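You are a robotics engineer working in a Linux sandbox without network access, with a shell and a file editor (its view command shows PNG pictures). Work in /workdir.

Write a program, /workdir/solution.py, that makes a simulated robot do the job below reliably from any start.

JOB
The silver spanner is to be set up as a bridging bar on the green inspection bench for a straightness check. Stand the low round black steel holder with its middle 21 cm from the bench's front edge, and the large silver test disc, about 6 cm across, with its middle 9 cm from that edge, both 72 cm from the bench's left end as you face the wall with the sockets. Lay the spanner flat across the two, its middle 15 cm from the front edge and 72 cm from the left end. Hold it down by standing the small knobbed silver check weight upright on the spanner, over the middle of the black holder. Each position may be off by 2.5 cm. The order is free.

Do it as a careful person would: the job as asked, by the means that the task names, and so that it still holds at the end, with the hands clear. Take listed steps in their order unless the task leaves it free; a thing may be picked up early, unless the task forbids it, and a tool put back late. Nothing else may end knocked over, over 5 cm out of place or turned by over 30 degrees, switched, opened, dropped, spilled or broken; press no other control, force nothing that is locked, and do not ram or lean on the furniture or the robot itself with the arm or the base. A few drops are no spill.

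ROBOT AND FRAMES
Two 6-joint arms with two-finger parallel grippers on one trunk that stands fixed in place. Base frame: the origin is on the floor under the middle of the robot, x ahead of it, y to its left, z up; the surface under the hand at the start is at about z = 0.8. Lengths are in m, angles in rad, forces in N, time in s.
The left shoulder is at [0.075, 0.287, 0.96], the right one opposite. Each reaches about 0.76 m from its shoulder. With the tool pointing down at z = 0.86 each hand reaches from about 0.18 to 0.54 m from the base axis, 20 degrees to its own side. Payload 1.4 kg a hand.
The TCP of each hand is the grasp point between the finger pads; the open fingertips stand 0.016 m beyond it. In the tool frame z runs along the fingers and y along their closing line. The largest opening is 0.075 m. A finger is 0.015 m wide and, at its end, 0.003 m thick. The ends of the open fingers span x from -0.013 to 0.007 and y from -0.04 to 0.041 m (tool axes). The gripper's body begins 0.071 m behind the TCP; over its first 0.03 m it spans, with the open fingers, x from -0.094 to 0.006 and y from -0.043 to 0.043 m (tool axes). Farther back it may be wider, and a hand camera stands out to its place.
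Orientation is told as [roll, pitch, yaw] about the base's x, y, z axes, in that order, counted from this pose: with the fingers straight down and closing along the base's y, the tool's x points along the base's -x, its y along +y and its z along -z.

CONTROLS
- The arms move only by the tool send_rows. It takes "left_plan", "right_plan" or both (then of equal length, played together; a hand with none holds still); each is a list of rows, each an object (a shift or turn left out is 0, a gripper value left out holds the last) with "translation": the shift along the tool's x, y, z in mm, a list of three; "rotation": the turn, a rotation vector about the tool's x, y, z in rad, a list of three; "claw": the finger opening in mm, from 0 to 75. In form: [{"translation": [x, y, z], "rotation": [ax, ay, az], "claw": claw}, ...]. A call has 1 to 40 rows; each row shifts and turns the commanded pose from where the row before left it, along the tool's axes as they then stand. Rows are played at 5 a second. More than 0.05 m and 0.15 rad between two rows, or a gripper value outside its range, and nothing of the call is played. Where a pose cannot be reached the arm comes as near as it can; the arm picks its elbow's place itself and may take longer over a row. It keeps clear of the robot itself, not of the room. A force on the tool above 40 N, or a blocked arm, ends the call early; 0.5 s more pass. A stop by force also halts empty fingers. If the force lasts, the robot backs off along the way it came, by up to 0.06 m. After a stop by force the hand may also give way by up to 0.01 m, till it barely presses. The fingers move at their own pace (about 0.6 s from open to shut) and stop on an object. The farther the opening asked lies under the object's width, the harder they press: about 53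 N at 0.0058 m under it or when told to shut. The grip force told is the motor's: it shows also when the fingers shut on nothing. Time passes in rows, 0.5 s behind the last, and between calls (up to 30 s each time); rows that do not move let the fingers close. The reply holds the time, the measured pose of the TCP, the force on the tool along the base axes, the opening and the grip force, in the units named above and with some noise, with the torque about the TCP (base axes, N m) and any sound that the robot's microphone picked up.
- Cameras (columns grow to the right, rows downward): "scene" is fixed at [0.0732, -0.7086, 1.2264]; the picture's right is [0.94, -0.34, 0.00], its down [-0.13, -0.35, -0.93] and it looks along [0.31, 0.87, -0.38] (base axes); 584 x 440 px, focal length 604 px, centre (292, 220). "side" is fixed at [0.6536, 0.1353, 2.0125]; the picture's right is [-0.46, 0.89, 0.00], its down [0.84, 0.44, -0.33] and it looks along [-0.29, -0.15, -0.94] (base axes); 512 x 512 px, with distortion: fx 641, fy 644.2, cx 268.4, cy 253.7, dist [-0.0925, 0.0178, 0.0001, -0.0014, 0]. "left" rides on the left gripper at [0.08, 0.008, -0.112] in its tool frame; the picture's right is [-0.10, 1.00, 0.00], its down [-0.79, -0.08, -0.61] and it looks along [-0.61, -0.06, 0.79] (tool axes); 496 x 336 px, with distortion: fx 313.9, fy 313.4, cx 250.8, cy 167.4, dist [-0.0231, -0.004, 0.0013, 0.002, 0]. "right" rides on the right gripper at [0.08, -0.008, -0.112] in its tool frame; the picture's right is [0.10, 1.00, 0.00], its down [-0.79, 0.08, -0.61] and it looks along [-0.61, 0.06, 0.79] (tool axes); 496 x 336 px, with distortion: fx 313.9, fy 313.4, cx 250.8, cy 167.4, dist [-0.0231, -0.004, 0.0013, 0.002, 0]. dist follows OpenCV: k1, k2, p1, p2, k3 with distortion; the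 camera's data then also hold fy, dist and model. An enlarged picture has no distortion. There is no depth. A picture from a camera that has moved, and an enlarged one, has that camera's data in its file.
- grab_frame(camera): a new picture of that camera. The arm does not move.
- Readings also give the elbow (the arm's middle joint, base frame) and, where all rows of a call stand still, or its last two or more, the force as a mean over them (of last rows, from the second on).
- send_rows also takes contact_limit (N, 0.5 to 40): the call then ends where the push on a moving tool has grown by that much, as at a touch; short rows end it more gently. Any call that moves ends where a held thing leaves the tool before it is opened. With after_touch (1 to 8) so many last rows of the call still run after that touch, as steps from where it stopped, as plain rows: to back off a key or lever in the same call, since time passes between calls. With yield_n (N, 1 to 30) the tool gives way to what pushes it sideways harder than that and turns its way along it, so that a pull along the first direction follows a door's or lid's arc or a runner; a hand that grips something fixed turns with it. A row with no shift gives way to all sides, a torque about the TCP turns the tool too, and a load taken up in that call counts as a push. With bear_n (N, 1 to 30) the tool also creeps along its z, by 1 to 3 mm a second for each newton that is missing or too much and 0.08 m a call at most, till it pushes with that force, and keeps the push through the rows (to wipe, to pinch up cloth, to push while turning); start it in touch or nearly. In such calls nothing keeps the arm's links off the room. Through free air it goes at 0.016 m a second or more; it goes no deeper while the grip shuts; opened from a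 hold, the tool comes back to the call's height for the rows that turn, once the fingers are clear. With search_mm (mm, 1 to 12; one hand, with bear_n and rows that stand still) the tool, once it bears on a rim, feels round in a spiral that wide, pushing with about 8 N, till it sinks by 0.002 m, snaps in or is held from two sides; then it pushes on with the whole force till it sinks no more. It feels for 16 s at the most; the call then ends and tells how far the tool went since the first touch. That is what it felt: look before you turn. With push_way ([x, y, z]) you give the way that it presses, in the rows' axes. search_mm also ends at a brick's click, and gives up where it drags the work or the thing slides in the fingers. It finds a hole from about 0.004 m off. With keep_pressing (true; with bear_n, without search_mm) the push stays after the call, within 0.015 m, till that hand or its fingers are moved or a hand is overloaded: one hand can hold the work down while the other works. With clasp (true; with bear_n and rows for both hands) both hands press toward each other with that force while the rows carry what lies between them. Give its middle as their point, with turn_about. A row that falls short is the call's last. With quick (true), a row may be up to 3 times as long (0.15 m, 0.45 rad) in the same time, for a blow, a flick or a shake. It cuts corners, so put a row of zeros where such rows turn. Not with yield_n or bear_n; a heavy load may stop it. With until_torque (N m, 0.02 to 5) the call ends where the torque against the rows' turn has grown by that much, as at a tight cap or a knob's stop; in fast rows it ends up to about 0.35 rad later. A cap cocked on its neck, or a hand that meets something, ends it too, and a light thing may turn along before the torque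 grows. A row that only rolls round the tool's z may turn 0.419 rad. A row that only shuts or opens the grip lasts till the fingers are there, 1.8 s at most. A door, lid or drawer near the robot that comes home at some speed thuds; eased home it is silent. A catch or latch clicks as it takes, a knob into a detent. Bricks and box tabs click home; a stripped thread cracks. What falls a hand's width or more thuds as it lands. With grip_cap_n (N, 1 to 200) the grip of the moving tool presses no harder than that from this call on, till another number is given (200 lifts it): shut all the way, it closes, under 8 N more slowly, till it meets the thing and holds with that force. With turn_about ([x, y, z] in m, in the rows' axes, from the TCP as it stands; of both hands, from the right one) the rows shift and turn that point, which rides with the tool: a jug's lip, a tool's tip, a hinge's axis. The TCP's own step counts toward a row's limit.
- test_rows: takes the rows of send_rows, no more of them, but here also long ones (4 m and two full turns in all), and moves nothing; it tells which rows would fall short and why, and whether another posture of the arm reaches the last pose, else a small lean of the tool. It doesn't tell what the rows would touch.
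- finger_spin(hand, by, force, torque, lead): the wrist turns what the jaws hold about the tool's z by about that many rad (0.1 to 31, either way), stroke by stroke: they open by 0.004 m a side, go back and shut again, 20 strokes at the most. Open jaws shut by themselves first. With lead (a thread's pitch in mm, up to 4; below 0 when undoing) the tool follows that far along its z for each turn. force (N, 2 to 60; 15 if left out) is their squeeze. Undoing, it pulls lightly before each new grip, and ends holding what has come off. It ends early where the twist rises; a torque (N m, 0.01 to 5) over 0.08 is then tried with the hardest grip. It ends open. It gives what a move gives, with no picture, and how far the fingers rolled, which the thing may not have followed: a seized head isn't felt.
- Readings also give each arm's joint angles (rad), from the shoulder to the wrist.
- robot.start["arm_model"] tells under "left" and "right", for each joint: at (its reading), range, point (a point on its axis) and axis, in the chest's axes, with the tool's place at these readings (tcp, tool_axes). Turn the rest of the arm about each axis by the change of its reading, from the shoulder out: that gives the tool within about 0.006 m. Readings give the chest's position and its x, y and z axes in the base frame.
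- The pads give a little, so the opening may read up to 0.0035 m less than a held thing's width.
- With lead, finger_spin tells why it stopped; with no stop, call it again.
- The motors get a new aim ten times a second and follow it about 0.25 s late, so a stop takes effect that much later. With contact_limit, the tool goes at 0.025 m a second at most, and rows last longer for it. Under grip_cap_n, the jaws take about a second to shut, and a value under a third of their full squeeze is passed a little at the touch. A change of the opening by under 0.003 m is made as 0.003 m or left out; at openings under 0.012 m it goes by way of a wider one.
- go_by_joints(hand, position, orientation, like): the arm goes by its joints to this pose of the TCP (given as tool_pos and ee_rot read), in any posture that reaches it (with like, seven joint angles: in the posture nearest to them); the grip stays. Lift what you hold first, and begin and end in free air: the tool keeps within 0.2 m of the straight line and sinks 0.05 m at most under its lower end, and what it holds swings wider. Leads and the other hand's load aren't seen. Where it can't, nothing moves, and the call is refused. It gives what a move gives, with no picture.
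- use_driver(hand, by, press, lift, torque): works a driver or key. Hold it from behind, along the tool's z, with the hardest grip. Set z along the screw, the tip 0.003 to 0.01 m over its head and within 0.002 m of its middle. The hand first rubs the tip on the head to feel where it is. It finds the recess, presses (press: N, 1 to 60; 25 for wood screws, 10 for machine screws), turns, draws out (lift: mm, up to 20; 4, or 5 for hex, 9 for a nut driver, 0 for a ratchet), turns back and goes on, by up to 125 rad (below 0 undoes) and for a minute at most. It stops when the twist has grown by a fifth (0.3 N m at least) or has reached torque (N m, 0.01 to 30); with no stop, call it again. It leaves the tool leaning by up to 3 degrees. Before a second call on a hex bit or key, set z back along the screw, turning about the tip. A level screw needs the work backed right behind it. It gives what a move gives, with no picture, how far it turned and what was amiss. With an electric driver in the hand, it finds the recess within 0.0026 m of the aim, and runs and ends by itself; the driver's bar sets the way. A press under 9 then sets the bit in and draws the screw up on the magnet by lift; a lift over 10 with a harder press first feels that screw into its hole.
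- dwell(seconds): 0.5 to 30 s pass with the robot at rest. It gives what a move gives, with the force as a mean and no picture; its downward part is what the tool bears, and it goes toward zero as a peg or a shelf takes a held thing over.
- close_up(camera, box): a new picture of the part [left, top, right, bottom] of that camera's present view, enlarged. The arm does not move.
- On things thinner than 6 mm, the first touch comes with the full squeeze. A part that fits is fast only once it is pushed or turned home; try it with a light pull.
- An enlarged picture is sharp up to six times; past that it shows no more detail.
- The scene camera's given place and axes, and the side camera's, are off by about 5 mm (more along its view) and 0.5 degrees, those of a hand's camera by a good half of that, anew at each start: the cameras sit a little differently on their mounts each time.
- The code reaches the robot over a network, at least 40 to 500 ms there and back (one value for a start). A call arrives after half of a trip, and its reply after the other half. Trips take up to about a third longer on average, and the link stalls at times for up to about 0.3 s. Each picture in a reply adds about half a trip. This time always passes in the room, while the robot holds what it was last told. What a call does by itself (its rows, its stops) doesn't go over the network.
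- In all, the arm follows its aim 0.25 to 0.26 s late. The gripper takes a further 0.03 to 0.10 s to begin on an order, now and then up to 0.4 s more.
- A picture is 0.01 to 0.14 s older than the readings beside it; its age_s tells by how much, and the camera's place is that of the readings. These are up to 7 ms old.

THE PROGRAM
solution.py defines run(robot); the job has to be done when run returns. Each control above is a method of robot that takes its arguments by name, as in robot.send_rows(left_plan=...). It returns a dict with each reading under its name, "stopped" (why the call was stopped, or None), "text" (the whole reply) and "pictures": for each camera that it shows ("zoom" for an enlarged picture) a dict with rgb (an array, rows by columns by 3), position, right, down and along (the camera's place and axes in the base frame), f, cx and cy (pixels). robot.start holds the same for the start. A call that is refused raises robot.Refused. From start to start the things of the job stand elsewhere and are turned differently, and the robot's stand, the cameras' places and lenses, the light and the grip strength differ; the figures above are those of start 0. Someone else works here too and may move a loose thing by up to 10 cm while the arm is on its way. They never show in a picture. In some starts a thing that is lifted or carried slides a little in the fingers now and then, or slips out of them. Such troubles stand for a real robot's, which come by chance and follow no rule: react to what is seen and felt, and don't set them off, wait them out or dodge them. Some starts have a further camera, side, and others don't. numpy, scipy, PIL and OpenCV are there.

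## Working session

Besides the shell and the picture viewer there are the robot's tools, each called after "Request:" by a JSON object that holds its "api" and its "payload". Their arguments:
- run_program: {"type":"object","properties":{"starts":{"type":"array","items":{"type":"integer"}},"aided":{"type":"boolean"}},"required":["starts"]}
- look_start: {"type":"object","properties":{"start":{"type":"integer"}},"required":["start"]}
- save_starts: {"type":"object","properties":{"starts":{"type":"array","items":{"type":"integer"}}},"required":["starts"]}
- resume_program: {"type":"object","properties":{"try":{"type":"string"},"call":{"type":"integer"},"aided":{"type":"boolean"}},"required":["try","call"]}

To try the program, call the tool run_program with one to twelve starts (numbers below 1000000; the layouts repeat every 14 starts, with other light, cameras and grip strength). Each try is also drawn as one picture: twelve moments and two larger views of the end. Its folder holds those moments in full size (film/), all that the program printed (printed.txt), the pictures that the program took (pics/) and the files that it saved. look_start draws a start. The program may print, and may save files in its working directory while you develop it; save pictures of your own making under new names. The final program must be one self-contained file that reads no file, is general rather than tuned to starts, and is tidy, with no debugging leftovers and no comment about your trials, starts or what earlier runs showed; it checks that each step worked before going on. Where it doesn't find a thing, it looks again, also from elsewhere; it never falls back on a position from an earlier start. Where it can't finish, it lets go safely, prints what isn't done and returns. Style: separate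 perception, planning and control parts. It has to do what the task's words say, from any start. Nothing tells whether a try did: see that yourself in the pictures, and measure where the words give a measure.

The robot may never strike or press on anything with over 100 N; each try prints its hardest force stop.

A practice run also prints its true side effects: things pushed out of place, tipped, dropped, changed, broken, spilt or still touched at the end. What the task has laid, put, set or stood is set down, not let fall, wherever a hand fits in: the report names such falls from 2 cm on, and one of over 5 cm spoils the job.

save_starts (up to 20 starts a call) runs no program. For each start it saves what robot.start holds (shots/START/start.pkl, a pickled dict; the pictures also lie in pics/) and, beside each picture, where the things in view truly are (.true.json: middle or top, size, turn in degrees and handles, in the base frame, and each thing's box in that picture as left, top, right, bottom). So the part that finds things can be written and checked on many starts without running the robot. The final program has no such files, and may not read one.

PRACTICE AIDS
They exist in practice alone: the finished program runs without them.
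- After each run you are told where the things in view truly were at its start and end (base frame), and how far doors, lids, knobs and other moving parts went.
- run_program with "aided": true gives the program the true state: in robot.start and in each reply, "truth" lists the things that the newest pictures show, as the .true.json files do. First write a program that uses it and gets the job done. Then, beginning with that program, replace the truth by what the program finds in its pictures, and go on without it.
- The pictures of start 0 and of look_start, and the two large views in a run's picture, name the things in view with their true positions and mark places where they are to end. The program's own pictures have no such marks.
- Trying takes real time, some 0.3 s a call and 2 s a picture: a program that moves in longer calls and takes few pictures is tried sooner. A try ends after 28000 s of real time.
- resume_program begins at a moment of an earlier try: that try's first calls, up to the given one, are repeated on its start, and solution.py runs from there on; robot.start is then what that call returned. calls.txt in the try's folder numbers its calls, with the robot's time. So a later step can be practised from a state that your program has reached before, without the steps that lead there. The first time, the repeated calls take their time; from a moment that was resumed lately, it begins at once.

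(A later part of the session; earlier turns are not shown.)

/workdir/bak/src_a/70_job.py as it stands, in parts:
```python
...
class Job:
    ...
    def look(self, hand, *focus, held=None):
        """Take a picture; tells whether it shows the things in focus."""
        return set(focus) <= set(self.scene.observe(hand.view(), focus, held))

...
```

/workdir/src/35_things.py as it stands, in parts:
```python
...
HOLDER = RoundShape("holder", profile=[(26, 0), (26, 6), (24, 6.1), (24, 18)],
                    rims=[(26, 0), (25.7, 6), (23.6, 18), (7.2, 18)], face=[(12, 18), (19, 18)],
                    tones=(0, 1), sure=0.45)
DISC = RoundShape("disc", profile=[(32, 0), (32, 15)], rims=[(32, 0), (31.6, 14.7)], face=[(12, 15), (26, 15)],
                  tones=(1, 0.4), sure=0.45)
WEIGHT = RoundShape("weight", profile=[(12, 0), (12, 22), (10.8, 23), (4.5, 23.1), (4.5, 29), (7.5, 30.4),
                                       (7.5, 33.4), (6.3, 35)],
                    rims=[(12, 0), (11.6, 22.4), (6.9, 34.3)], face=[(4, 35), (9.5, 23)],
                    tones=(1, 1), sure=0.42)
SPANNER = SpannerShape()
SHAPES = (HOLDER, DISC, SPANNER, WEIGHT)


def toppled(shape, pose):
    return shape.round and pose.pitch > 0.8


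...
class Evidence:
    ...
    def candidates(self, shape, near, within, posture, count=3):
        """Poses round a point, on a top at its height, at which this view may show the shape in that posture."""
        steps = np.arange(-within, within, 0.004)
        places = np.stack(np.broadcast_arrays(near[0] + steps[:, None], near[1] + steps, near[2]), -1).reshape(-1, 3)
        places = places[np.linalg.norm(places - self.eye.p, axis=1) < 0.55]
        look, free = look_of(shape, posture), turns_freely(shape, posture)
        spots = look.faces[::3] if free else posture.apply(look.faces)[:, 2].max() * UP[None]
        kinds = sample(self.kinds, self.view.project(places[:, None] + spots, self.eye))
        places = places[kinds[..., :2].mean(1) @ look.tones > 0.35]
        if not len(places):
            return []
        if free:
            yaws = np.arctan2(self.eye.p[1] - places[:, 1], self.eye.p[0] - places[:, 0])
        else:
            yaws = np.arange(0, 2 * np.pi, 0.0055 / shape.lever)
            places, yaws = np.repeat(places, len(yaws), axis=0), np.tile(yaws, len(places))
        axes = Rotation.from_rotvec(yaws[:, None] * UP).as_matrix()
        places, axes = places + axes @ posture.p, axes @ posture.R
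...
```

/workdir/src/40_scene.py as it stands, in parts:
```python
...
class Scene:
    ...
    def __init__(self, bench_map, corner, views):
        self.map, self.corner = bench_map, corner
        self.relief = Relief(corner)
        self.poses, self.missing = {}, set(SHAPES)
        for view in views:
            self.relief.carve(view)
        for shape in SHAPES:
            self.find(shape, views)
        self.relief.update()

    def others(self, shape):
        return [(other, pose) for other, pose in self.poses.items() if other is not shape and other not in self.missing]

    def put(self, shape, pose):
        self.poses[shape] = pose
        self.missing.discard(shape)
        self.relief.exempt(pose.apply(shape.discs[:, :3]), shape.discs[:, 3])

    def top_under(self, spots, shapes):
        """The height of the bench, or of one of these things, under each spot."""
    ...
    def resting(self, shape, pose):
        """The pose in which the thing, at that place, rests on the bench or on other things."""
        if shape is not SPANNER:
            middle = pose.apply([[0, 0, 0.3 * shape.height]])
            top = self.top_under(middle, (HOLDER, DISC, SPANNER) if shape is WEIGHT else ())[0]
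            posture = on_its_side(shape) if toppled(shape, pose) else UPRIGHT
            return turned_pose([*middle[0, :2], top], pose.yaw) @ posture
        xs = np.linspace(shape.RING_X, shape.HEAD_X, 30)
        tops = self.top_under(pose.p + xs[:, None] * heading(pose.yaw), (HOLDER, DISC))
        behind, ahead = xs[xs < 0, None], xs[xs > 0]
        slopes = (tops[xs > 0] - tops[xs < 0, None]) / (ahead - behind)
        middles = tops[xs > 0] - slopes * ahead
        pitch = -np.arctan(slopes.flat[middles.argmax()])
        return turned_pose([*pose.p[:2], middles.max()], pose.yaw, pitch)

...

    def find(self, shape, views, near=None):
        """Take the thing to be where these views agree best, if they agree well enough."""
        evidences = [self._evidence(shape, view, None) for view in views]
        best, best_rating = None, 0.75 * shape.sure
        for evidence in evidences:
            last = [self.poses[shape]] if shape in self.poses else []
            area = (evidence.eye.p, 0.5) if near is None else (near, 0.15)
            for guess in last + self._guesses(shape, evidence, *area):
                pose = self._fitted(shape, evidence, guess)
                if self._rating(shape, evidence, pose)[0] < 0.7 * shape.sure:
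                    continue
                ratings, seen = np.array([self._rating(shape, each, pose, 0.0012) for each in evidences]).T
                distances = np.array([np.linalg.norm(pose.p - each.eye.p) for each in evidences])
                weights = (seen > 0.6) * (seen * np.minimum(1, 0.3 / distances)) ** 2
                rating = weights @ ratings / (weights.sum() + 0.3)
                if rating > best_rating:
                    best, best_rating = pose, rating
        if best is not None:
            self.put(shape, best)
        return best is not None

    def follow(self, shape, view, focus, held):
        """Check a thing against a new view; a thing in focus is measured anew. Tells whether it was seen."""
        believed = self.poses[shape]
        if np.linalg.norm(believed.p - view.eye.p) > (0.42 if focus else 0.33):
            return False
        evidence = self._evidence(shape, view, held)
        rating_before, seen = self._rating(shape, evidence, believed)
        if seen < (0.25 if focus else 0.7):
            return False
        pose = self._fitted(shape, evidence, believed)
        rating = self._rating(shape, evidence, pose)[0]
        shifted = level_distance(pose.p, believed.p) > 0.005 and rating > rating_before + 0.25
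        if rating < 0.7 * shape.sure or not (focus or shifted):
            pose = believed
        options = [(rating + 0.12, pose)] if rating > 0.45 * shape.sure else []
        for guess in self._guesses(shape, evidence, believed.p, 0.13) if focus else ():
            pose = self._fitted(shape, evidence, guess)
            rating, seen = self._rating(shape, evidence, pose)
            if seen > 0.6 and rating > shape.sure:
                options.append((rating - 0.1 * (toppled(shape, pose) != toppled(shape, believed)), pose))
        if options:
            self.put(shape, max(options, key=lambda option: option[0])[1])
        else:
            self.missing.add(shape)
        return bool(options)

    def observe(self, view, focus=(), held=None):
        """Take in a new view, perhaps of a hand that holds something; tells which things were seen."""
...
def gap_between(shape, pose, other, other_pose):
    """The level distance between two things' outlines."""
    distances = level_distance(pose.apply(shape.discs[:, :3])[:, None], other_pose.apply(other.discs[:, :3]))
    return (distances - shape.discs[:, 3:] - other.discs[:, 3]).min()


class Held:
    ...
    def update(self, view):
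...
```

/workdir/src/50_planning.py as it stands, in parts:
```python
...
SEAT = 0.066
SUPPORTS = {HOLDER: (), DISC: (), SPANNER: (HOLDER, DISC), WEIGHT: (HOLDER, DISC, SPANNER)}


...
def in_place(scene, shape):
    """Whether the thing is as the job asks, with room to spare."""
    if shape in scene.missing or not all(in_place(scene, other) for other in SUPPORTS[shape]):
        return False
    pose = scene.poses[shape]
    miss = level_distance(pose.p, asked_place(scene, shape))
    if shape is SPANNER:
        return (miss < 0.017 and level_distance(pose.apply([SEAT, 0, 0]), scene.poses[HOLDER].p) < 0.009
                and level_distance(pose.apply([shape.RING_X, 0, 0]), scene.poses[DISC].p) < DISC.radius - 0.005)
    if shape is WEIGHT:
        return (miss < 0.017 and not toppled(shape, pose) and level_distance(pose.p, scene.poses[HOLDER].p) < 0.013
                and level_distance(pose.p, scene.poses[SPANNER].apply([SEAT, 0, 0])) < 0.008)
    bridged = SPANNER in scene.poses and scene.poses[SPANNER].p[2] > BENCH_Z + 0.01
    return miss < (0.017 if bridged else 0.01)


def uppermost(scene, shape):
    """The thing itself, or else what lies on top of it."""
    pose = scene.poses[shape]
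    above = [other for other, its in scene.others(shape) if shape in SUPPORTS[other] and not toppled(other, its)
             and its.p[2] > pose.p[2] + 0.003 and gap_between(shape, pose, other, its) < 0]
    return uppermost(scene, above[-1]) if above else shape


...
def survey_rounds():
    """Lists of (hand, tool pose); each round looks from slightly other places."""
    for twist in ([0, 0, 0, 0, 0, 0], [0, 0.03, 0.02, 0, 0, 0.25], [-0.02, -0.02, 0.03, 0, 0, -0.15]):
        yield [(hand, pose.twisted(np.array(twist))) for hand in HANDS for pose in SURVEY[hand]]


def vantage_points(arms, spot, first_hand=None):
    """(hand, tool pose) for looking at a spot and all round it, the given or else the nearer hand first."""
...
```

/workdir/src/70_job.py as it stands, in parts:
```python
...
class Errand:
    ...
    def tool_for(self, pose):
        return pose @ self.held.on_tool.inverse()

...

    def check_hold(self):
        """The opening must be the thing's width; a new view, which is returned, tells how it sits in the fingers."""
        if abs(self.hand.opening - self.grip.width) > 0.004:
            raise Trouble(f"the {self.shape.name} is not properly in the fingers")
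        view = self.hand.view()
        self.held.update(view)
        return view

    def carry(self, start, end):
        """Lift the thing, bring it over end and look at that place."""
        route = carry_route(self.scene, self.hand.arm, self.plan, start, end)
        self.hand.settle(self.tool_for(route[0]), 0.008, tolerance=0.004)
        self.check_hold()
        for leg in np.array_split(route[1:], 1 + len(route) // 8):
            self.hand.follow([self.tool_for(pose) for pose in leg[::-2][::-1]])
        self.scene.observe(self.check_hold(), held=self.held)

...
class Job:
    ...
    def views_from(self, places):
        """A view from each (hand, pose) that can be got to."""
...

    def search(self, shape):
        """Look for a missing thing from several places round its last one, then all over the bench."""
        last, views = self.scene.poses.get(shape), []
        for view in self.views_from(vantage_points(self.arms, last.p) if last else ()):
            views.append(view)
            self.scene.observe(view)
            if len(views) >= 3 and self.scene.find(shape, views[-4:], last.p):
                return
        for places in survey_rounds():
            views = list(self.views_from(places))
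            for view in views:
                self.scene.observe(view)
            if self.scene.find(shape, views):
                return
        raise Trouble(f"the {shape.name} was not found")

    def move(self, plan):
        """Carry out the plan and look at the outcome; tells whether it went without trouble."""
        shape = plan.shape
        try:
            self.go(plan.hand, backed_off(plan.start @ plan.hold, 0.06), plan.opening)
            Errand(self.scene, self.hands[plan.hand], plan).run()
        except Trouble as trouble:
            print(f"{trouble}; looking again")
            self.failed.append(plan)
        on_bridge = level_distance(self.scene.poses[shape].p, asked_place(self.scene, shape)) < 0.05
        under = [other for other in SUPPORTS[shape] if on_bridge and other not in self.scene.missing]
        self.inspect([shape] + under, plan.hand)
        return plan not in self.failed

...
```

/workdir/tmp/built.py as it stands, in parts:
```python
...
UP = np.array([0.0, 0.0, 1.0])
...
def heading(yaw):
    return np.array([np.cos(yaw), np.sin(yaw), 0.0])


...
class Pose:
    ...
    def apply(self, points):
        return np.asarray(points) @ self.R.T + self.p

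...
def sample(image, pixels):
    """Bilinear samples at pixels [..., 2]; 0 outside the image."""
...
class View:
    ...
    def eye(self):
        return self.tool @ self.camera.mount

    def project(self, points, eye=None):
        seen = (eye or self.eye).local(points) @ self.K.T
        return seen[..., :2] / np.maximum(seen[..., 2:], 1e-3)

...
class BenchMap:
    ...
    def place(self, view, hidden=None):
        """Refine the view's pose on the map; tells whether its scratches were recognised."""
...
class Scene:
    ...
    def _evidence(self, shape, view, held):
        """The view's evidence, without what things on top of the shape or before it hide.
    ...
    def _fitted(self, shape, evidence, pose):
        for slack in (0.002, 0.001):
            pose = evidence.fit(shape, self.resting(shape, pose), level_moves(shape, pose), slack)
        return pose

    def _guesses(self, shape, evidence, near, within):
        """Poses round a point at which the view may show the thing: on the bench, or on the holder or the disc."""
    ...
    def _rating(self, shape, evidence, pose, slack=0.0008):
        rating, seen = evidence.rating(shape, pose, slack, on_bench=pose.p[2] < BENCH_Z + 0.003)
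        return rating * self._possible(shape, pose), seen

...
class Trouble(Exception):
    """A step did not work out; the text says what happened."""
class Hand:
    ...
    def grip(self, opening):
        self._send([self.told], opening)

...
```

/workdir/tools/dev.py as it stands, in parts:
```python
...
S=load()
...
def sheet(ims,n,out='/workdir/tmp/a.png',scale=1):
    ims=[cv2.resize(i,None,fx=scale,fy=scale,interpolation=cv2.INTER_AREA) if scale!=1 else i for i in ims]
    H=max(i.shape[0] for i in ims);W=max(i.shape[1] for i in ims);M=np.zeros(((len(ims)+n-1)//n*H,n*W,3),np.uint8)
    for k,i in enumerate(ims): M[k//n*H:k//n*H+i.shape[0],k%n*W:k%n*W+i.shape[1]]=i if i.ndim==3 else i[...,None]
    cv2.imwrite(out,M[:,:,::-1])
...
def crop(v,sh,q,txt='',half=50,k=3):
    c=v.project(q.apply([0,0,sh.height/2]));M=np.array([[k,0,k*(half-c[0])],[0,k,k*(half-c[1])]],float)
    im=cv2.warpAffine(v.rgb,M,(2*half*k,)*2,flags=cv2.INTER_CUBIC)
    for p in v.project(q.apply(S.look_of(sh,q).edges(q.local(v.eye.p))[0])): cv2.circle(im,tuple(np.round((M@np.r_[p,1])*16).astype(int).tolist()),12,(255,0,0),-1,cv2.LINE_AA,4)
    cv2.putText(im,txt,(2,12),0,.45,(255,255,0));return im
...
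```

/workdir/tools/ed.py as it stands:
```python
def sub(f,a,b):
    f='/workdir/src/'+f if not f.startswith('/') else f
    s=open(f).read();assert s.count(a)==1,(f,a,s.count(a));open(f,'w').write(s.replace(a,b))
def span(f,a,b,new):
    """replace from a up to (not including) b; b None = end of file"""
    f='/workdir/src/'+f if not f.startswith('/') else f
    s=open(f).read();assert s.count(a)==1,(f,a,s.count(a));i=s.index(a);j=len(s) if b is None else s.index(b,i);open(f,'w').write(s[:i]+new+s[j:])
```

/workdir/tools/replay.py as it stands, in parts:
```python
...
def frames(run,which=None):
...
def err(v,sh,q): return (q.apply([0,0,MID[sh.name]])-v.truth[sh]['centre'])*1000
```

```bash
cd /workdir; cp -r src bak/src_g; PYTHONPATH=tools python3 - <<'E'
from ed import *
sub('35_things.py','''SHAPES = (HOLDER, DISC, SPANNER, WEIGHT)
''','''SHAPES = (HOLDER, DISC, SPANNER, WEIGHT)
SUPPORTS = {HOLDER: (), DISC: (), SPANNER: (HOLDER, DISC), WEIGHT: (HOLDER, DISC, SPANNER)}
''')
sub('50_planning.py','''SUPPORTS = {HOLDER: (), DISC: (), SPANNER: (HOLDER, DISC), WEIGHT: (HOLDER, DISC, SPANNER)}
''','')
span('50_planning.py','''    pose = scene.poses[shape]
    above = [other''','''    return uppermost(''','''    above = scene.on_top(shape, scene.poses[shape])
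''')
sub('35_things.py','''        spots = look.faces[::3] if free else posture.apply(look.faces)[:, 2].max() * UP[None]
        kinds = sample(self.kinds, self.view.project(places[:, None] + spots, self.eye))
        places = places[kinds[..., :2].mean(1) @ look.tones > 0.35]
''','''        spots = look.faces if free else posture.apply(look.faces)[:, 2].max() * UP[None]
        kinds = sample(self.kinds, self.view.project(places[:, None] + spots, self.eye)).mean(1)
        places = places[kinds[:, :2] @ look.tones > 0.35 * np.maximum(kinds[:, 3], 0.3)]
''')
sub('40_scene.py','''        for shape in SHAPES:
            self.find(shape, views)
        self.relief.update()
''','''        self.find_missing(views)
        self.relief.update()
''')
sub('40_scene.py','''    def put(self, shape, pose):''','''    def on_top(self, shape, pose):
        """The things that would lie on this one at that pose."""
        return [other for other, its in self.others(shape) if shape in SUPPORTS[other] and not toppled(other, its)
                and its.p[2] > pose.p[2] + 0.003 and gap_between(shape, pose, other, its) < 0]

    def put(self, shape, pose):''')
sub('40_scene.py',"top = self.top_under(middle, (HOLDER, DISC, SPANNER) if shape is WEIGHT else ())[0]","top = self.top_under(middle, SUPPORTS[shape])[0]")
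sub('40_scene.py',"heading(pose.yaw), (HOLDER, DISC))","heading(pose.yaw), SUPPORTS[shape])")
sub('40_scene.py','''    def find(self, shape, views, near=None):''','''    def _least_seen(self, shape, pose):
        """The share of a thing that a view must show for it to be recognised at a new place."""
        return 0.3 if self.on_top(shape, pose) else 0.6

    def find(self, shape, views, near):''')
sub('40_scene.py',"weights = (seen > 0.6) * (seen","weights = (seen > self._least_seen(shape, pose)) * (seen")
sub('40_scene.py',"if seen > 0.6 and rating > shape.sure:","if seen > self._least_seen(shape, pose) and rating > shape.sure:")
sub('40_scene.py','''    def follow(self, shape, view, focus, held):''','''    def find_missing(self, views, near=None):
        """Find missing things as long as one leads to another; the weight last, as parts of the others look like it."""
        if any(self.find(shape, views, near) for shape in SHAPES
               if shape in self.missing and (shape is not WEIGHT or len(self.missing) == 1)):
            self.find_missing(views, near)

    def follow(self, shape, view, focus, held):''')
span('70_job.py','''    def search(self, shape):''','''    def move(self, plan):''','''    def search_near(self, shape):
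        """Look for a missing thing from several places round its last one."""
        spot, views = self.scene.poses[shape].p, []
        for view in self.views_from(vantage_points(self.arms, spot)):
            views.append(view)
            self.scene.observe(view)
            if len(views) >= 3:
                self.scene.find_missing(views[-4:], spot)
            if shape not in self.scene.missing:
                return

    def search(self):
        """Look for the missing things near their last places, then all over the bench."""
        for shape in SHAPES:
            if shape in self.scene.missing and shape in self.scene.poses:
                self.search_near(shape)
        for places in survey_rounds():
            if not self.scene.missing:
                return
            views = list(self.views_from(places))
            for view in views:
                self.scene.observe(view)
            self.scene.find_missing(views)
        if self.scene.missing:
            raise Trouble("not found: " + ", ".join(shape.name for shape in SHAPES if shape in self.scene.missing))

''')
sub('70_job.py','''            for shape in SHAPES:
                if shape in self.scene.missing:
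                    self.search(shape)
            move = next_move''','''            self.search()
            move = next_move''')
sub('70_job.py','''    def check_hold(self):
        """The opening must be the thing's width; a new view, which is returned, tells how it sits in the fingers."""
        if abs(self.hand.opening - self.grip.width) > 0.004:
            raise Trouble(f"the {self.shape.name} is not properly in the fingers")
        view''','''    def check_opening(self):
        if abs(self.hand.opening - self.grip.width) > 0.004:
            raise Trouble(f"the {self.shape.name} is not properly in the fingers")

    def check_hold(self):
        """The opening must be the thing's width; a new view, which is returned, tells how it sits in the fingers."""
        self.check_opening()
        view''')
sub('70_job.py','''        """Lift the thing, bring it over end and look at that place."""''','''        """Lift the thing, bring it over end in short legs, feeling the grip after each, and look at that place."""''')
sub('70_job.py','''1 + len(route) // 8):
            self.hand.follow([self.tool_for(pose) for pose in leg[::-2][::-1]])
''','''(len(route) + 2) // 4):
            self.hand.follow([self.tool_for(pose) for pose in leg[::-2][::-1]])
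            self.check_opening()
''')
E
cat > tmp/t41.py <<'E'
import sys;sys.path.insert(0,'/workdir/tools')
from replay import *
F=list(frames('018_start22',range(221,260)))
def show(sc,v): return ' '.join('%s%s%s'%(sh.name[0],err(v,sh,sc.poses[sh]).round() if sh in v.truth else '?','M' if sh in sc.missing else '') for sh in S.SHAPES)
v,sc,_=F[0];unseen=set(S.SHAPES)
for v,_,_ in F[:3]:
    sc.missing-=unseen;unseen-=set(sc.observe(v,unseen));print(v.i,show(sc,v))
v,sc,_=F[3]
for miss in ([S.HOLDER,S.WEIGHT],[S.HOLDER,S.WEIGHT,S.SPANNER]):
  for k in (3,5,7,9):
    sc.poses=dict(F[0][1].poses) if 0 else dict(next(frames('018_start22',[221]))[1].poses)
    if S.SPANNER not in miss: sc.poses[S.SPANNER]=F[3][0].after[S.SPANNER]
    sc.missing=set(miss);t=time.time();sc.find_missing([f[0] for f in F[k:k+3]],sc.poses[S.HOLDER].p);print(len(miss),k,show(sc,F[0][0]),'%.1fs'%(time.time()-t))
E
python3 tmp/t41.py
```

```text
221 h[ 0. -0.  0.] d[-0.  1.  0.] s[ 0. -0.  1.] w[-1.  1. -0.]
224 h[ 0. -0.  0.] d[-0.  1.  0.] s[ 0. -0.  1.] w[-1.  1. -0.]
227 h[ 0. -0.  0.] d[-0.  1.  0.] s[ 0. -0.  1.] w[-1.  1. -0.]
2 3 h[-1.  1.  0.] d[-1.  1.  0.] s[ 0. -0.  1.] w[-0.  1. -0.] 0.8s
2 5 h[-18. -28.   0.]M d[-1.  1.  0.] s[ 0. -0.  1.] w[-2.  3. 24.]M 0.2s
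2 7 h[-18. -28.   0.]M d[-1.  1.  0.] s[ 0. -0.  1.] w[-2.  3. 24.]M 0.2s
2 9 h[-1.  1.  0.] d[-1.  1.  0.] s[ 0. -0.  1.] w[ 0.  0. -0.] 0.8s
3 3 h[-0.  2.  0.] d[-1.  1.  0.] s[ 0. -0.  1.] w[-0.  1. -0.] 1.7s
3 5 h[-18. -28.   0.]M d[-1.  1.  0.] s[-4.  1. -6.] w[-2.  3. 24.]M 1.1s
3 7 h[-18. -28.   0.]M d[-1.  1.  0.] s[0. 1. 1.] w[-2.  3. 24.]M 1.1s
3 9 h[ 0. -1.  0.] d[-1.  1.  0.] s[0. 1. 1.] w[ 0.  0. -0.] 2.2s
```

```bash
cd /workdir; cat > tmp/t42.py <<'E'
import sys;sys.path.insert(0,'/workdir/tools')
from replay import *
F=list(frames('018_start22',range(221,268)))
v,sc,_=F[0];sc.observe(v,set(S.SHAPES));q=sc.poses[S.HOLDER];good=dict(sc.poses)
ims=[]
for v,s0,_ in F:
    sc.poses=dict(good);sc.poses[S.HOLDER]=s0.poses[S.HOLDER];sc.missing={S.HOLDER,S.WEIGHT}
    ev=sc._evidence(S.HOLDER,v,None);g=sc._guesses(S.HOLDER,ev,sc.poses[S.HOLDER].p,.15)
    f=sc._fitted(S.HOLDER,ev,q)
    print(v.i,v.hand,'d%.2f'%np.linalg.norm(v.eye.p-q.p),'at true %.2f/%.2f'%sc._rating(S.HOLDER,ev,q,.0012),'fit %.2f/%.2f'%sc._rating(S.HOLDER,ev,f),((f.p-q.p)*1000).round(1),[((x.p-q.p)*1000).round()[:2] for x in g])
    ims.append(crop(v,S.HOLDER,q,str(v.i),40,3))
sheet(ims,6)
E
python3 tmp/t42.py
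```

```text
221 right d0.33 at true 0.25/0.60 fit 0.39/0.59 [-1.7  1.9  0. ] [array([-6.,  6.]), array([ -6., -26.])]
224 right d0.34 at true 0.51/0.30 fit 0.51/0.30 [ 0.1 -0.   0. ] [array([-5.,  7.])]
227 right d0.29 at true 0.44/0.58 fit 0.44/0.59 [-2.1  1.6  0. ] [array([-1.,  3.]), array([ -9., -25.])]
230 right d0.30 at true 0.35/0.60 fit 0.43/0.60 [-1.3  2.   0. ] [array([-1.,  3.]), array([-17.,   7.]), array([ -9., -25.])]
233 right d0.30 at true 0.65/0.33 fit 0.61/0.30 [-2.6 -0.6  0. ] [array([-5.,  7.])]
236 right d0.27 at true 0.44/0.60 fit 0.47/0.58 [-1.6  1.4  0. ] [array([-1.,  3.]), array([ -9., -25.])]
239 right d0.35 at true 0.18/0.56 fit 0.34/0.57 [-0.5  2.4  0. ] [array([-13.,   7.]), array([3., 3.])]
242 right d0.33 at true 0.00/0.06 fit 0.05/0.26 [-3.3 -9.5  0. ] []
245 right d0.30 at true 0.16/0.24 fit 0.09/0.22 [0.1 2.2 0. ] []
249 left d0.35 at true 0.59/0.45 fit 0.61/0.45 [-0.3 -1.   0. ] [array([-5.,  3.]), array([115., -73.])]
252 left d0.35 at true 0.56/0.47 fit 0.62/0.46 [-0.6 -1.   0. ] [array([-5.,  3.]), array([-13.,  23.])]
255 left d0.29 at true 0.70/0.50 fit 0.68/0.46 [-0.9  1.   0. ] [array([-1.,  3.]), array([-17.,   7.])]
258 left d0.37 at true 0.33/0.25 fit 0.43/0.20 [0.6 2.  0. ] []
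261 left d0.39 at true 0.46/0.32 fit 0.49/0.30 [ 0.2 -0.7  0. ] [array([111., -81.]), array([127., -81.])]
264 left d0.35 at true 0.63/0.41 fit 0.70/0.40 [-1.5 -0.6  0. ] [array([-5.,  3.]), array([-13.,  27.])]
267 left d0.47 at true 0.00/0.00 fit 0.00/0.00 [0. 0. 0.] []
```

View /workdir/tmp/a.png

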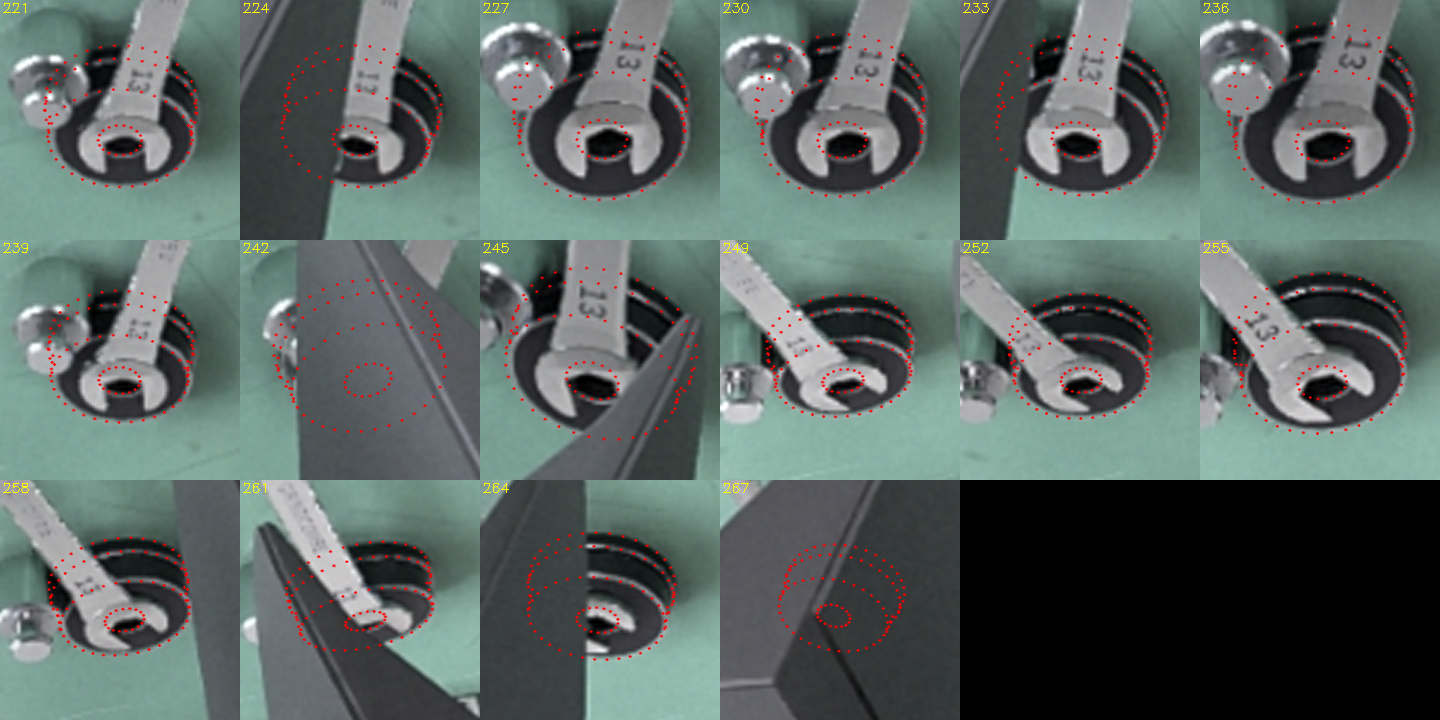

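```bash
cd /workdir; (timeout 550 python3 tmp/t33.py '01[678]*' 2>&1 | cut -c1-220 | tail -40) & (cat tmp/t10.py; timeout 550 python3 tmp/t10.py 2>&1 | cut -c1-200 | tail -20); wait
```

```text
import sys;sys.path.insert(0,'tools')
from dev import *
def play(sc,arms,n=10):
    out=[]
    for _ in range(n):
        mv=S.next_move(sc)
        if mv is None: return out
        t0=time.time();tr=S.plan_next(sc,arms,mv,[])
        if tr is None: out.append('NOPLAN '+mv[0].name);return out
        a=tr.start@tr.hold;rt=S.carry_route(sc,arms[tr.hand],tr,tr.start,tr.end)
        q=arms[tr.hand].facing(a.p);ok=True
        for p in [tr.start]+rt:
            q=arms[tr.hand].solve(p@tr.hold,q,.005,.004)
            if q is None: ok=False;break
        out.append('%s%s%s l%.0f o%.0f%s%s'%(tr.shape.name[0],'>' if tr.to_goal else '~',tr.hand[0],np.degrees(np.arccos(-tr.hold.R[2,2])),tr.opening*1000,'' if ok else ' IKFAIL',' t%.0f'%(time.time()-t0) if time.time()-t0>3 else ''))
        sc.put(tr.shape,sc.resting(tr.shape,tr.end))
    return out+['LOOP']
if __name__=='__main__':
  for run in RUNS+['006_start1']:
    st,arms,cams,V,T,sv,M,tomap=prepared(run)
    t0=time.time();sc=S.Scene(M,S.find_bench_corner(sv),sv)
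    pickle.dump((sc,arms),open(f'tmp/scene_{run}.pkl','wb'))
    print(run,'scene %.1f'%(time.time()-t0),[s.name for s in sc.missing],[round(float(S.level_distance(sc.poses[s].p,tomap(T[N[s.name]]['centre'])))*1000) for s in S.SHAPES],S.toppled(S.WEIGHT,sc.poses[S.WEIGHT]),play(sc,arms))
  print(arms['left'].limits)
016_start16 434 ['move', 'run'] weight focus MISSING d10 err [39.4 47.2 18. ] was [41.7 50.6 18. ] r ['0.03/1.0', '0.14/1.0'] old 0.41/1.0
016_start16 439 ['move', 'inspect'] weight focus MISSING d0 err [41.7 50.6 18. ] was [41.7 50.6 18. ] r ['-0.03/1.0', '0.11/1.0'] old 0.25/1.0
016_start16 442 ['move', 'run'] weight focus MISSING d7 err [41.7 50.6 18. ] was [39.8 54.7 18. ] r ['0.08/1.0', '0.14/1.0'] old 0.31/1.0
016_start16 445 ['move', 'run'] weight focus MISSING d6 err [39.8 54.7 18. ] was [42.3 51.6 18. ] r ['-0.00/1.0', '0.10/1.0'] old 0.37/1.0
016_start16 450 ['move', 'inspect'] weight focus MISSING d6 err [42.3 51.6 18. ] was [38.9 52.8 18. ] r ['-0.04/1.0', '0.14/1.0'] old 0.35/1.0
016_start16 454 ['move', 'run'] weight focus seen d67 err [ 0.2 -0.7  0. ] was [38.9 52.8 18. ] r ['0.01/1.0', '0.02/1.0'] old 0.10/1.0
016_start16 459 ['move', 'inspect'] weight focus seen d68 err [-0.5 -1.1  0. ] was [38.9 52.8 18. ] r ['0.04/1.0', '0.06/1.0'] old 0.24/1.0
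016_start16 462 ['move', 'run'] weight focus seen d67 err [ 0.  -0.5  0. ] was [38.9 52.8 18. ] r ['-0.00/1.0', '0.03/1.0'] old 0.14/1.0
016_start16 467 ['move', 'inspect'] weight focus seen d67 err [-0.9 -1.4  0. ] was [38.9 52.8 18. ] r ['0.04/1.0', '0.06/1.0'] old 0.20/1.0
016_start16 470 ['move', 'run'] weight focus seen d66 err [ 0.6 -0.   0. ] was [38.9 52.8 18. ] r ['0.00/1.0', '0.03/1.0'] old 0.11/1.0
016_start16 475 ['move', 'inspect'] weight focus seen d68 err [-0.7 -1.3  0. ] was [38.9 52.8 18. ] r ['0.04/1.0', '0.07/1.0'] old 0.21/1.0
016_start16 479 ['move', 'run'] weight focus seen d66 err [-0.7 -0.1  0. ] was [27.9 58.7 23.5] r ['0.10/1.0', '0.15/1.0'] old 0.32/1.0
016_start16 484 ['move', 'inspect'] weight focus MISSING d0 err [27.9 58.7 23.5] was [27.9 58.7 23.5] r ['0.01/1.0', '0.13/1.0'] old 0.29/1.0
016_start16 488 ['move', 'run'] weight focus seen d66 err [ 0.2 -0.7  0. ] was [27.9 58.7 23.5] r ['0.01/1.0', '0.07/1.0'] old 0.13/1.0
016_start16 493 ['move', 'inspect'] weight focus seen d67 err [-0.8 -0.9  0. ] was [27.9 58.7 23.5] r ['-0.06/1.0', '-0.00/1.0'] old 0.00/1.0
016_start16 496 ['move', 'inspect'] weight focus MISSING d0 err [27.9 58.7 23.5] was [27.9 58.7 23.5] r ['0.03/1.0', '0.15/1.0'] old -0.00/1.0
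016_start16 499 ['move', 'inspect'] weight focus MISSING d0 err [27.9 58.7 23.5] was [27.9 58.7 23.5] r ['-0.01/1.0', '0.05/1.0'] old 0.00/1.0
016_start18 197 ['move', 'inspect'] weight focus MISSING d0 err [-22.4  -3.8   5.5] was [-22.4  -3.8   5.5] r ['0.11/1.0', '0.16/1.0'] old 0.16/1.0
016_start18 203 ['move', 'inspect'] weight focus seen d16 err [-6.9 -2.3  0. ] was [-22.4  -3.8   5.5] r ['-0.03/1.0', '0.16/1.0'] old 0.16/1.0
016_start18 292 ['move', 'inspect'] holder focus seen d5 err [-4.9  0.6  0. ] was [0.1 2.4 0. ] r ['0.64/0.5', '0.54/0.5'] old 0.54/0.5
017_start16 221 ['move', 'inspect'] weight focus MISSING d0 err [-61.3 -38.1   5.5] was [-61.3 -38.1   5.5] r ['-0.01/1.0', '0.01/1.0'] old 0.01/1.0
017_start16 224 ['move', 'inspect'] weight focus MISSING d0 err [-61.3 -38.1   5.5] was [-61.3 -38.1   5.5] r ['-0.04/0.3', '-0.00/0.5'] old 0.00/0.6
017_start20 283 ['_bad_carry', 'carry'] spanner  seen d5 err [ 5.3 -2.8  1.4] was [ 4.6 -7.8  1.4] r ['0.48/0.9', '0.59/0.8'] old 0.59/0.8
018_start22 221 ['move', 'inspect'] holder focus seen d33 err [ 0.5 -0.2  0. ] was [-18.5 -27.6   0. ] r ['0.02/0.5', '0.06/0.5'] old 0.06/0.5
018_start22 221 ['move', 'inspect'] weight focus seen d24 err [-0.8  0.6 -0.5] was [-1.7  2.8 23.8] r ['0.05/1.0', '0.52/1.0'] old 0.09/1.0
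018_start22 227 ['move', 'inspect'] holder focus MISSING d0 err [-18.5 -27.6   0. ] was [-18.5 -27.6   0. ] r ['0.03/0.5', '0.12/0.5'] old 0.12/0.5
018_start22 227 ['move', 'inspect'] weight focus MISSING d0 err [-1.7  2.8 23.8] was [-1.7  2.8 23.8] r ['0.02/1.0', '0.15/1.0'] old 0.15/1.0
018_start23 189 ['move', 'inspect'] disc focus seen d6 err [0.5 6.6 0.5] was [-2.2  1.2  0.5] r ['0.56/0.9', '0.45/0.8'] old 0.56/0.9
018_start23 189 ['move', 'inspect'] spanner focus MISSING d0 err [-1.9  1.3  1.4] was [-1.9  1.3  1.4] r ['0.00/1.0', '0.00/1.0'] old 0.00/1.0
018_start23 189 ['move', 'inspect'] weight focus MISSING d0 err [16.3 38.2 23.5] was [16.3 38.2 23.5] r ['-0.02/1.0', '0.08/1.0'] old 0.08/1.0
018_start23 195 ['move', 'inspect'] spanner focus MISSING d0 err [-1.9  1.3  1.4] was [-1.9  1.3  1.4] r ['0.00/0.6', '0.00/0.6'] old 0.00/0.6
018_start24 191 ['move', 'inspect'] weight focus MISSING d0 err [ 75.1 -85.1  29.9] was [ 75.1 -85.1  29.9] r ['-0.02/1.0', '0.00/1.0'] old 0.00/1.0
018_start25 190 ['move', 'inspect'] holder focus seen d12 err [-9.9 -2.1  0. ] was [0.7 2.6 0. ] r ['0.52/0.3', '0.37/0.3'] old 0.37/0.3
018_start25 190 ['move', 'inspect'] spanner focus MISSING d0 err [0.8 1.6 1.4] was [0.8 1.6 1.4] r ['0.00/1.0', '0.00/1.0'] old 0.00/1.0
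holderFalse 123 mean new/old/seen new/old [0.74 0.74 0.8  0.77 2.05 2.01] min [0.29 0.29 0.31 0.31 0.53 0.66] phantoms [('0.48', '018_start24', 59, ''), ('0.44', '016_start18', 59, ''), ('0.41', '018_start24', 92, ''), (
weightFalse 89 mean new/old/seen new/old [0.61 0.61 0.98 0.98 3.15 3.14] min [0.01 0.01 0.73 0.73 0.53 0.55] phantoms [('0.61', '017_start20', 223, 'L'), ('0.48', '017_start20', 340, 'L'), ('0.47', '018_start26', 229, 'L
discFalse 164 mean new/old/seen new/old [0.72 0.72 0.92 0.92 2.08 2.07] min [0.53 0.   0.67 0.   0.5  0.5 ] phantoms [('0.40', '017_start16', 195, ''), ('0.37', '017_start20', 103, ''), ('0.35', '016_start16', 195, ''), 
spannerFalse 53 mean new/old/seen new/old [0.83 0.83 0.73 0.73 1.16 1.16] min [0.75 0.75 0.5  0.5  0.5  0.5 ] phantoms [('0.61', '017_start16', 297, ''), ('0.59', '017_start16', 164, ''), ('0.59', '017_start16', 164, '')
spannerTrue 83 mean new/old/seen new/old [0.73 0.73 0.86 0.86 2.62 2.66] min [0.   0.   0.51 0.51 1.38 1.39] phantoms [('0.61', '017_start16', 297, ''), ('0.59', '017_start16', 164, ''), ('0.59', '017_start16', 164, ''),
weightTrue 67 mean new/old/seen new/old [ 0.4   0.43  0.99  0.99 16.07 20.05] min [0.03 0.   0.67 0.69 0.07 0.34] phantoms [('0.61', '017_start20', 223, 'L'), ('0.48', '017_start20', 340, 'L'), ('0.47', '018_start26', 22
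007_start0 scene 16.7 [] [2, 1, 0, 2] False ['h>r l45 o75', 'd>r l25 o75', 's>l l10 o45', 'w>r l15 o55']
007_start2 scene 17.0 [] [1, 1, 0, 2] False ['h>r l30 o75', 'w~r l15 o55', 'd>r l25 o75', 's>l l25 o45', 'w>r l15 o55']
007_start3 scene 15.7 [] [1, 1, 1, 3] False ['h>r l35 o75', 'd>r l45 o75', 's>l l10 o45', 'w>r l20 o55']
007_start5 scene 14.6 [] [1, 1, 1, 3] False ['h>r l40 o75', 'd>r l50 o75', 's>r l25 o45', 'w>r l20 o55']
007_start6 scene 15.0 [] [1, 2, 1, 2] False ['h>l l50 o75', 'd>r l45 o75', 's>l l35 o45', 'w>r l25 o55']
007_start7 scene 14.8 [] [0, 1, 1, 2] False ['h>l l25 o75', 'd>r l40 o75', 's>l l15 o45', 'w>r l10 o55']
006_start1 scene 17.6 [] [1, 1, 0, 2] False ['h>l l25 o75', 'd>r l25 o75', 's>l l10 o45', 'w>r l15 o55']
[[-2.6 -1.5  0.  -1.5  0.  -2.1]
 [ 3.   2.1  3.1  1.5  3.1  2.1]]
```

```bash
cd /workdir; PYTHONPATH=tools python3 - <<'E'
from ed import *
sub('40_scene.py','''        if rating < 0.7 * shape.sure or not (focus or shifted):
            pose = believed
''','''        if rating < max(0.7 * shape.sure, rating_before - 0.05) or not (focus or shifted):
            rating, pose = max(rating, rating_before), believed
''')
sub('40_scene.py','''                options.append((rating - 0.1 * (toppled(shape, pose) != toppled(shape, believed)), pose))
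''','''                doubt = 0.1 * (toppled(shape, pose) != toppled(shape, believed)) + 0.2 * (seen < 0.6)
                options.append((rating - doubt, pose))
''')
E
for g in '01[23]*' '01[45]*' '017*' '018*' '016_start1[58]'; do (timeout 550 python3 tmp/t33.py "$g" 2>&1 | grep -v "^[a-z]*\(True\|False\)" | grep -v "MISSING d0" | cut -c1-200 > "tmp/o_$(echo $g | tr -dc 0-9).txt") & done; wait; cat tmp/o_0*.txt; python3 tmp/t41.py | head -3; nproc
```

```text
012_start9 101 ['run', 'carry'] holder focus seen d142 err [-0.3  2.   0. ] was [137.1 -33.3   0. ] r ['0.31/1.0', '0.32/1.0'] old 0.32/1.0
013_start10 122 ['move', 'inspect'] holder focus seen d3 err [-0.2  1.1  0. ] was [ 1.7 -1.4  0. ] r ['0.50/0.5', '0.43/0.5'] old 0.43/0.5
014_start17 194 ['move', 'inspect'] holder focus seen d4 err [ 3.2 -2.6  0. ] was [ 6.7 -0.4  0. ] r ['0.59/0.5', '0.47/0.5'] old 0.47/0.5
016_start15 88 ['move', 'inspect'] holder focus seen d4 err [-0.9 -0.4  0. ] was [-2.2  3.3  0. ] r ['0.62/1.0', '0.64/1.0'] old 0.64/1.0
016_start18 203 ['move', 'inspect'] weight focus seen d16 err [-6.9 -2.3  0. ] was [-22.4  -3.8   5.5] r ['-0.03/1.0', '0.16/1.0'] old 0.16/1.0
017_start20 283 ['_bad_carry', 'carry'] spanner  seen d5 err [ 5.3 -2.8  1.4] was [ 4.6 -7.8  1.4] r ['0.48/0.9', '0.59/0.8'] old 0.59/0.8
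018_start22 221 ['move', 'inspect'] holder focus seen d33 err [ 0.5 -0.2  0. ] was [-18.5 -27.6   0. ] r ['0.02/0.5', '0.06/0.5'] old 0.06/0.5
018_start22 221 ['move', 'inspect'] weight focus seen d24 err [-0.8  0.6 -0.5] was [-1.7  2.8 23.8] r ['0.05/1.0', '0.52/1.0'] old 0.09/1.0
018_start25 190 ['move', 'inspect'] holder focus seen d3 err [ 2.  -0.5  0. ] was [0.7 2.6 0. ] r ['0.52/0.3', '0.37/0.3'] old 0.37/0.3
221 h[ 0. -0.  0.] d[-0.  1.  0.] s[ 0. -0.  1.] w[-1.  1. -0.]
224 h[ 0. -0.  0.] d[-0.  1.  0.] s[ 0. -0.  1.] w[-1.  1. -0.]
227 h[ 0. -0.  0.] d[-0.  1.  0.] s[ 0. -0.  1.] w[-1.  1. -0.]
2
```

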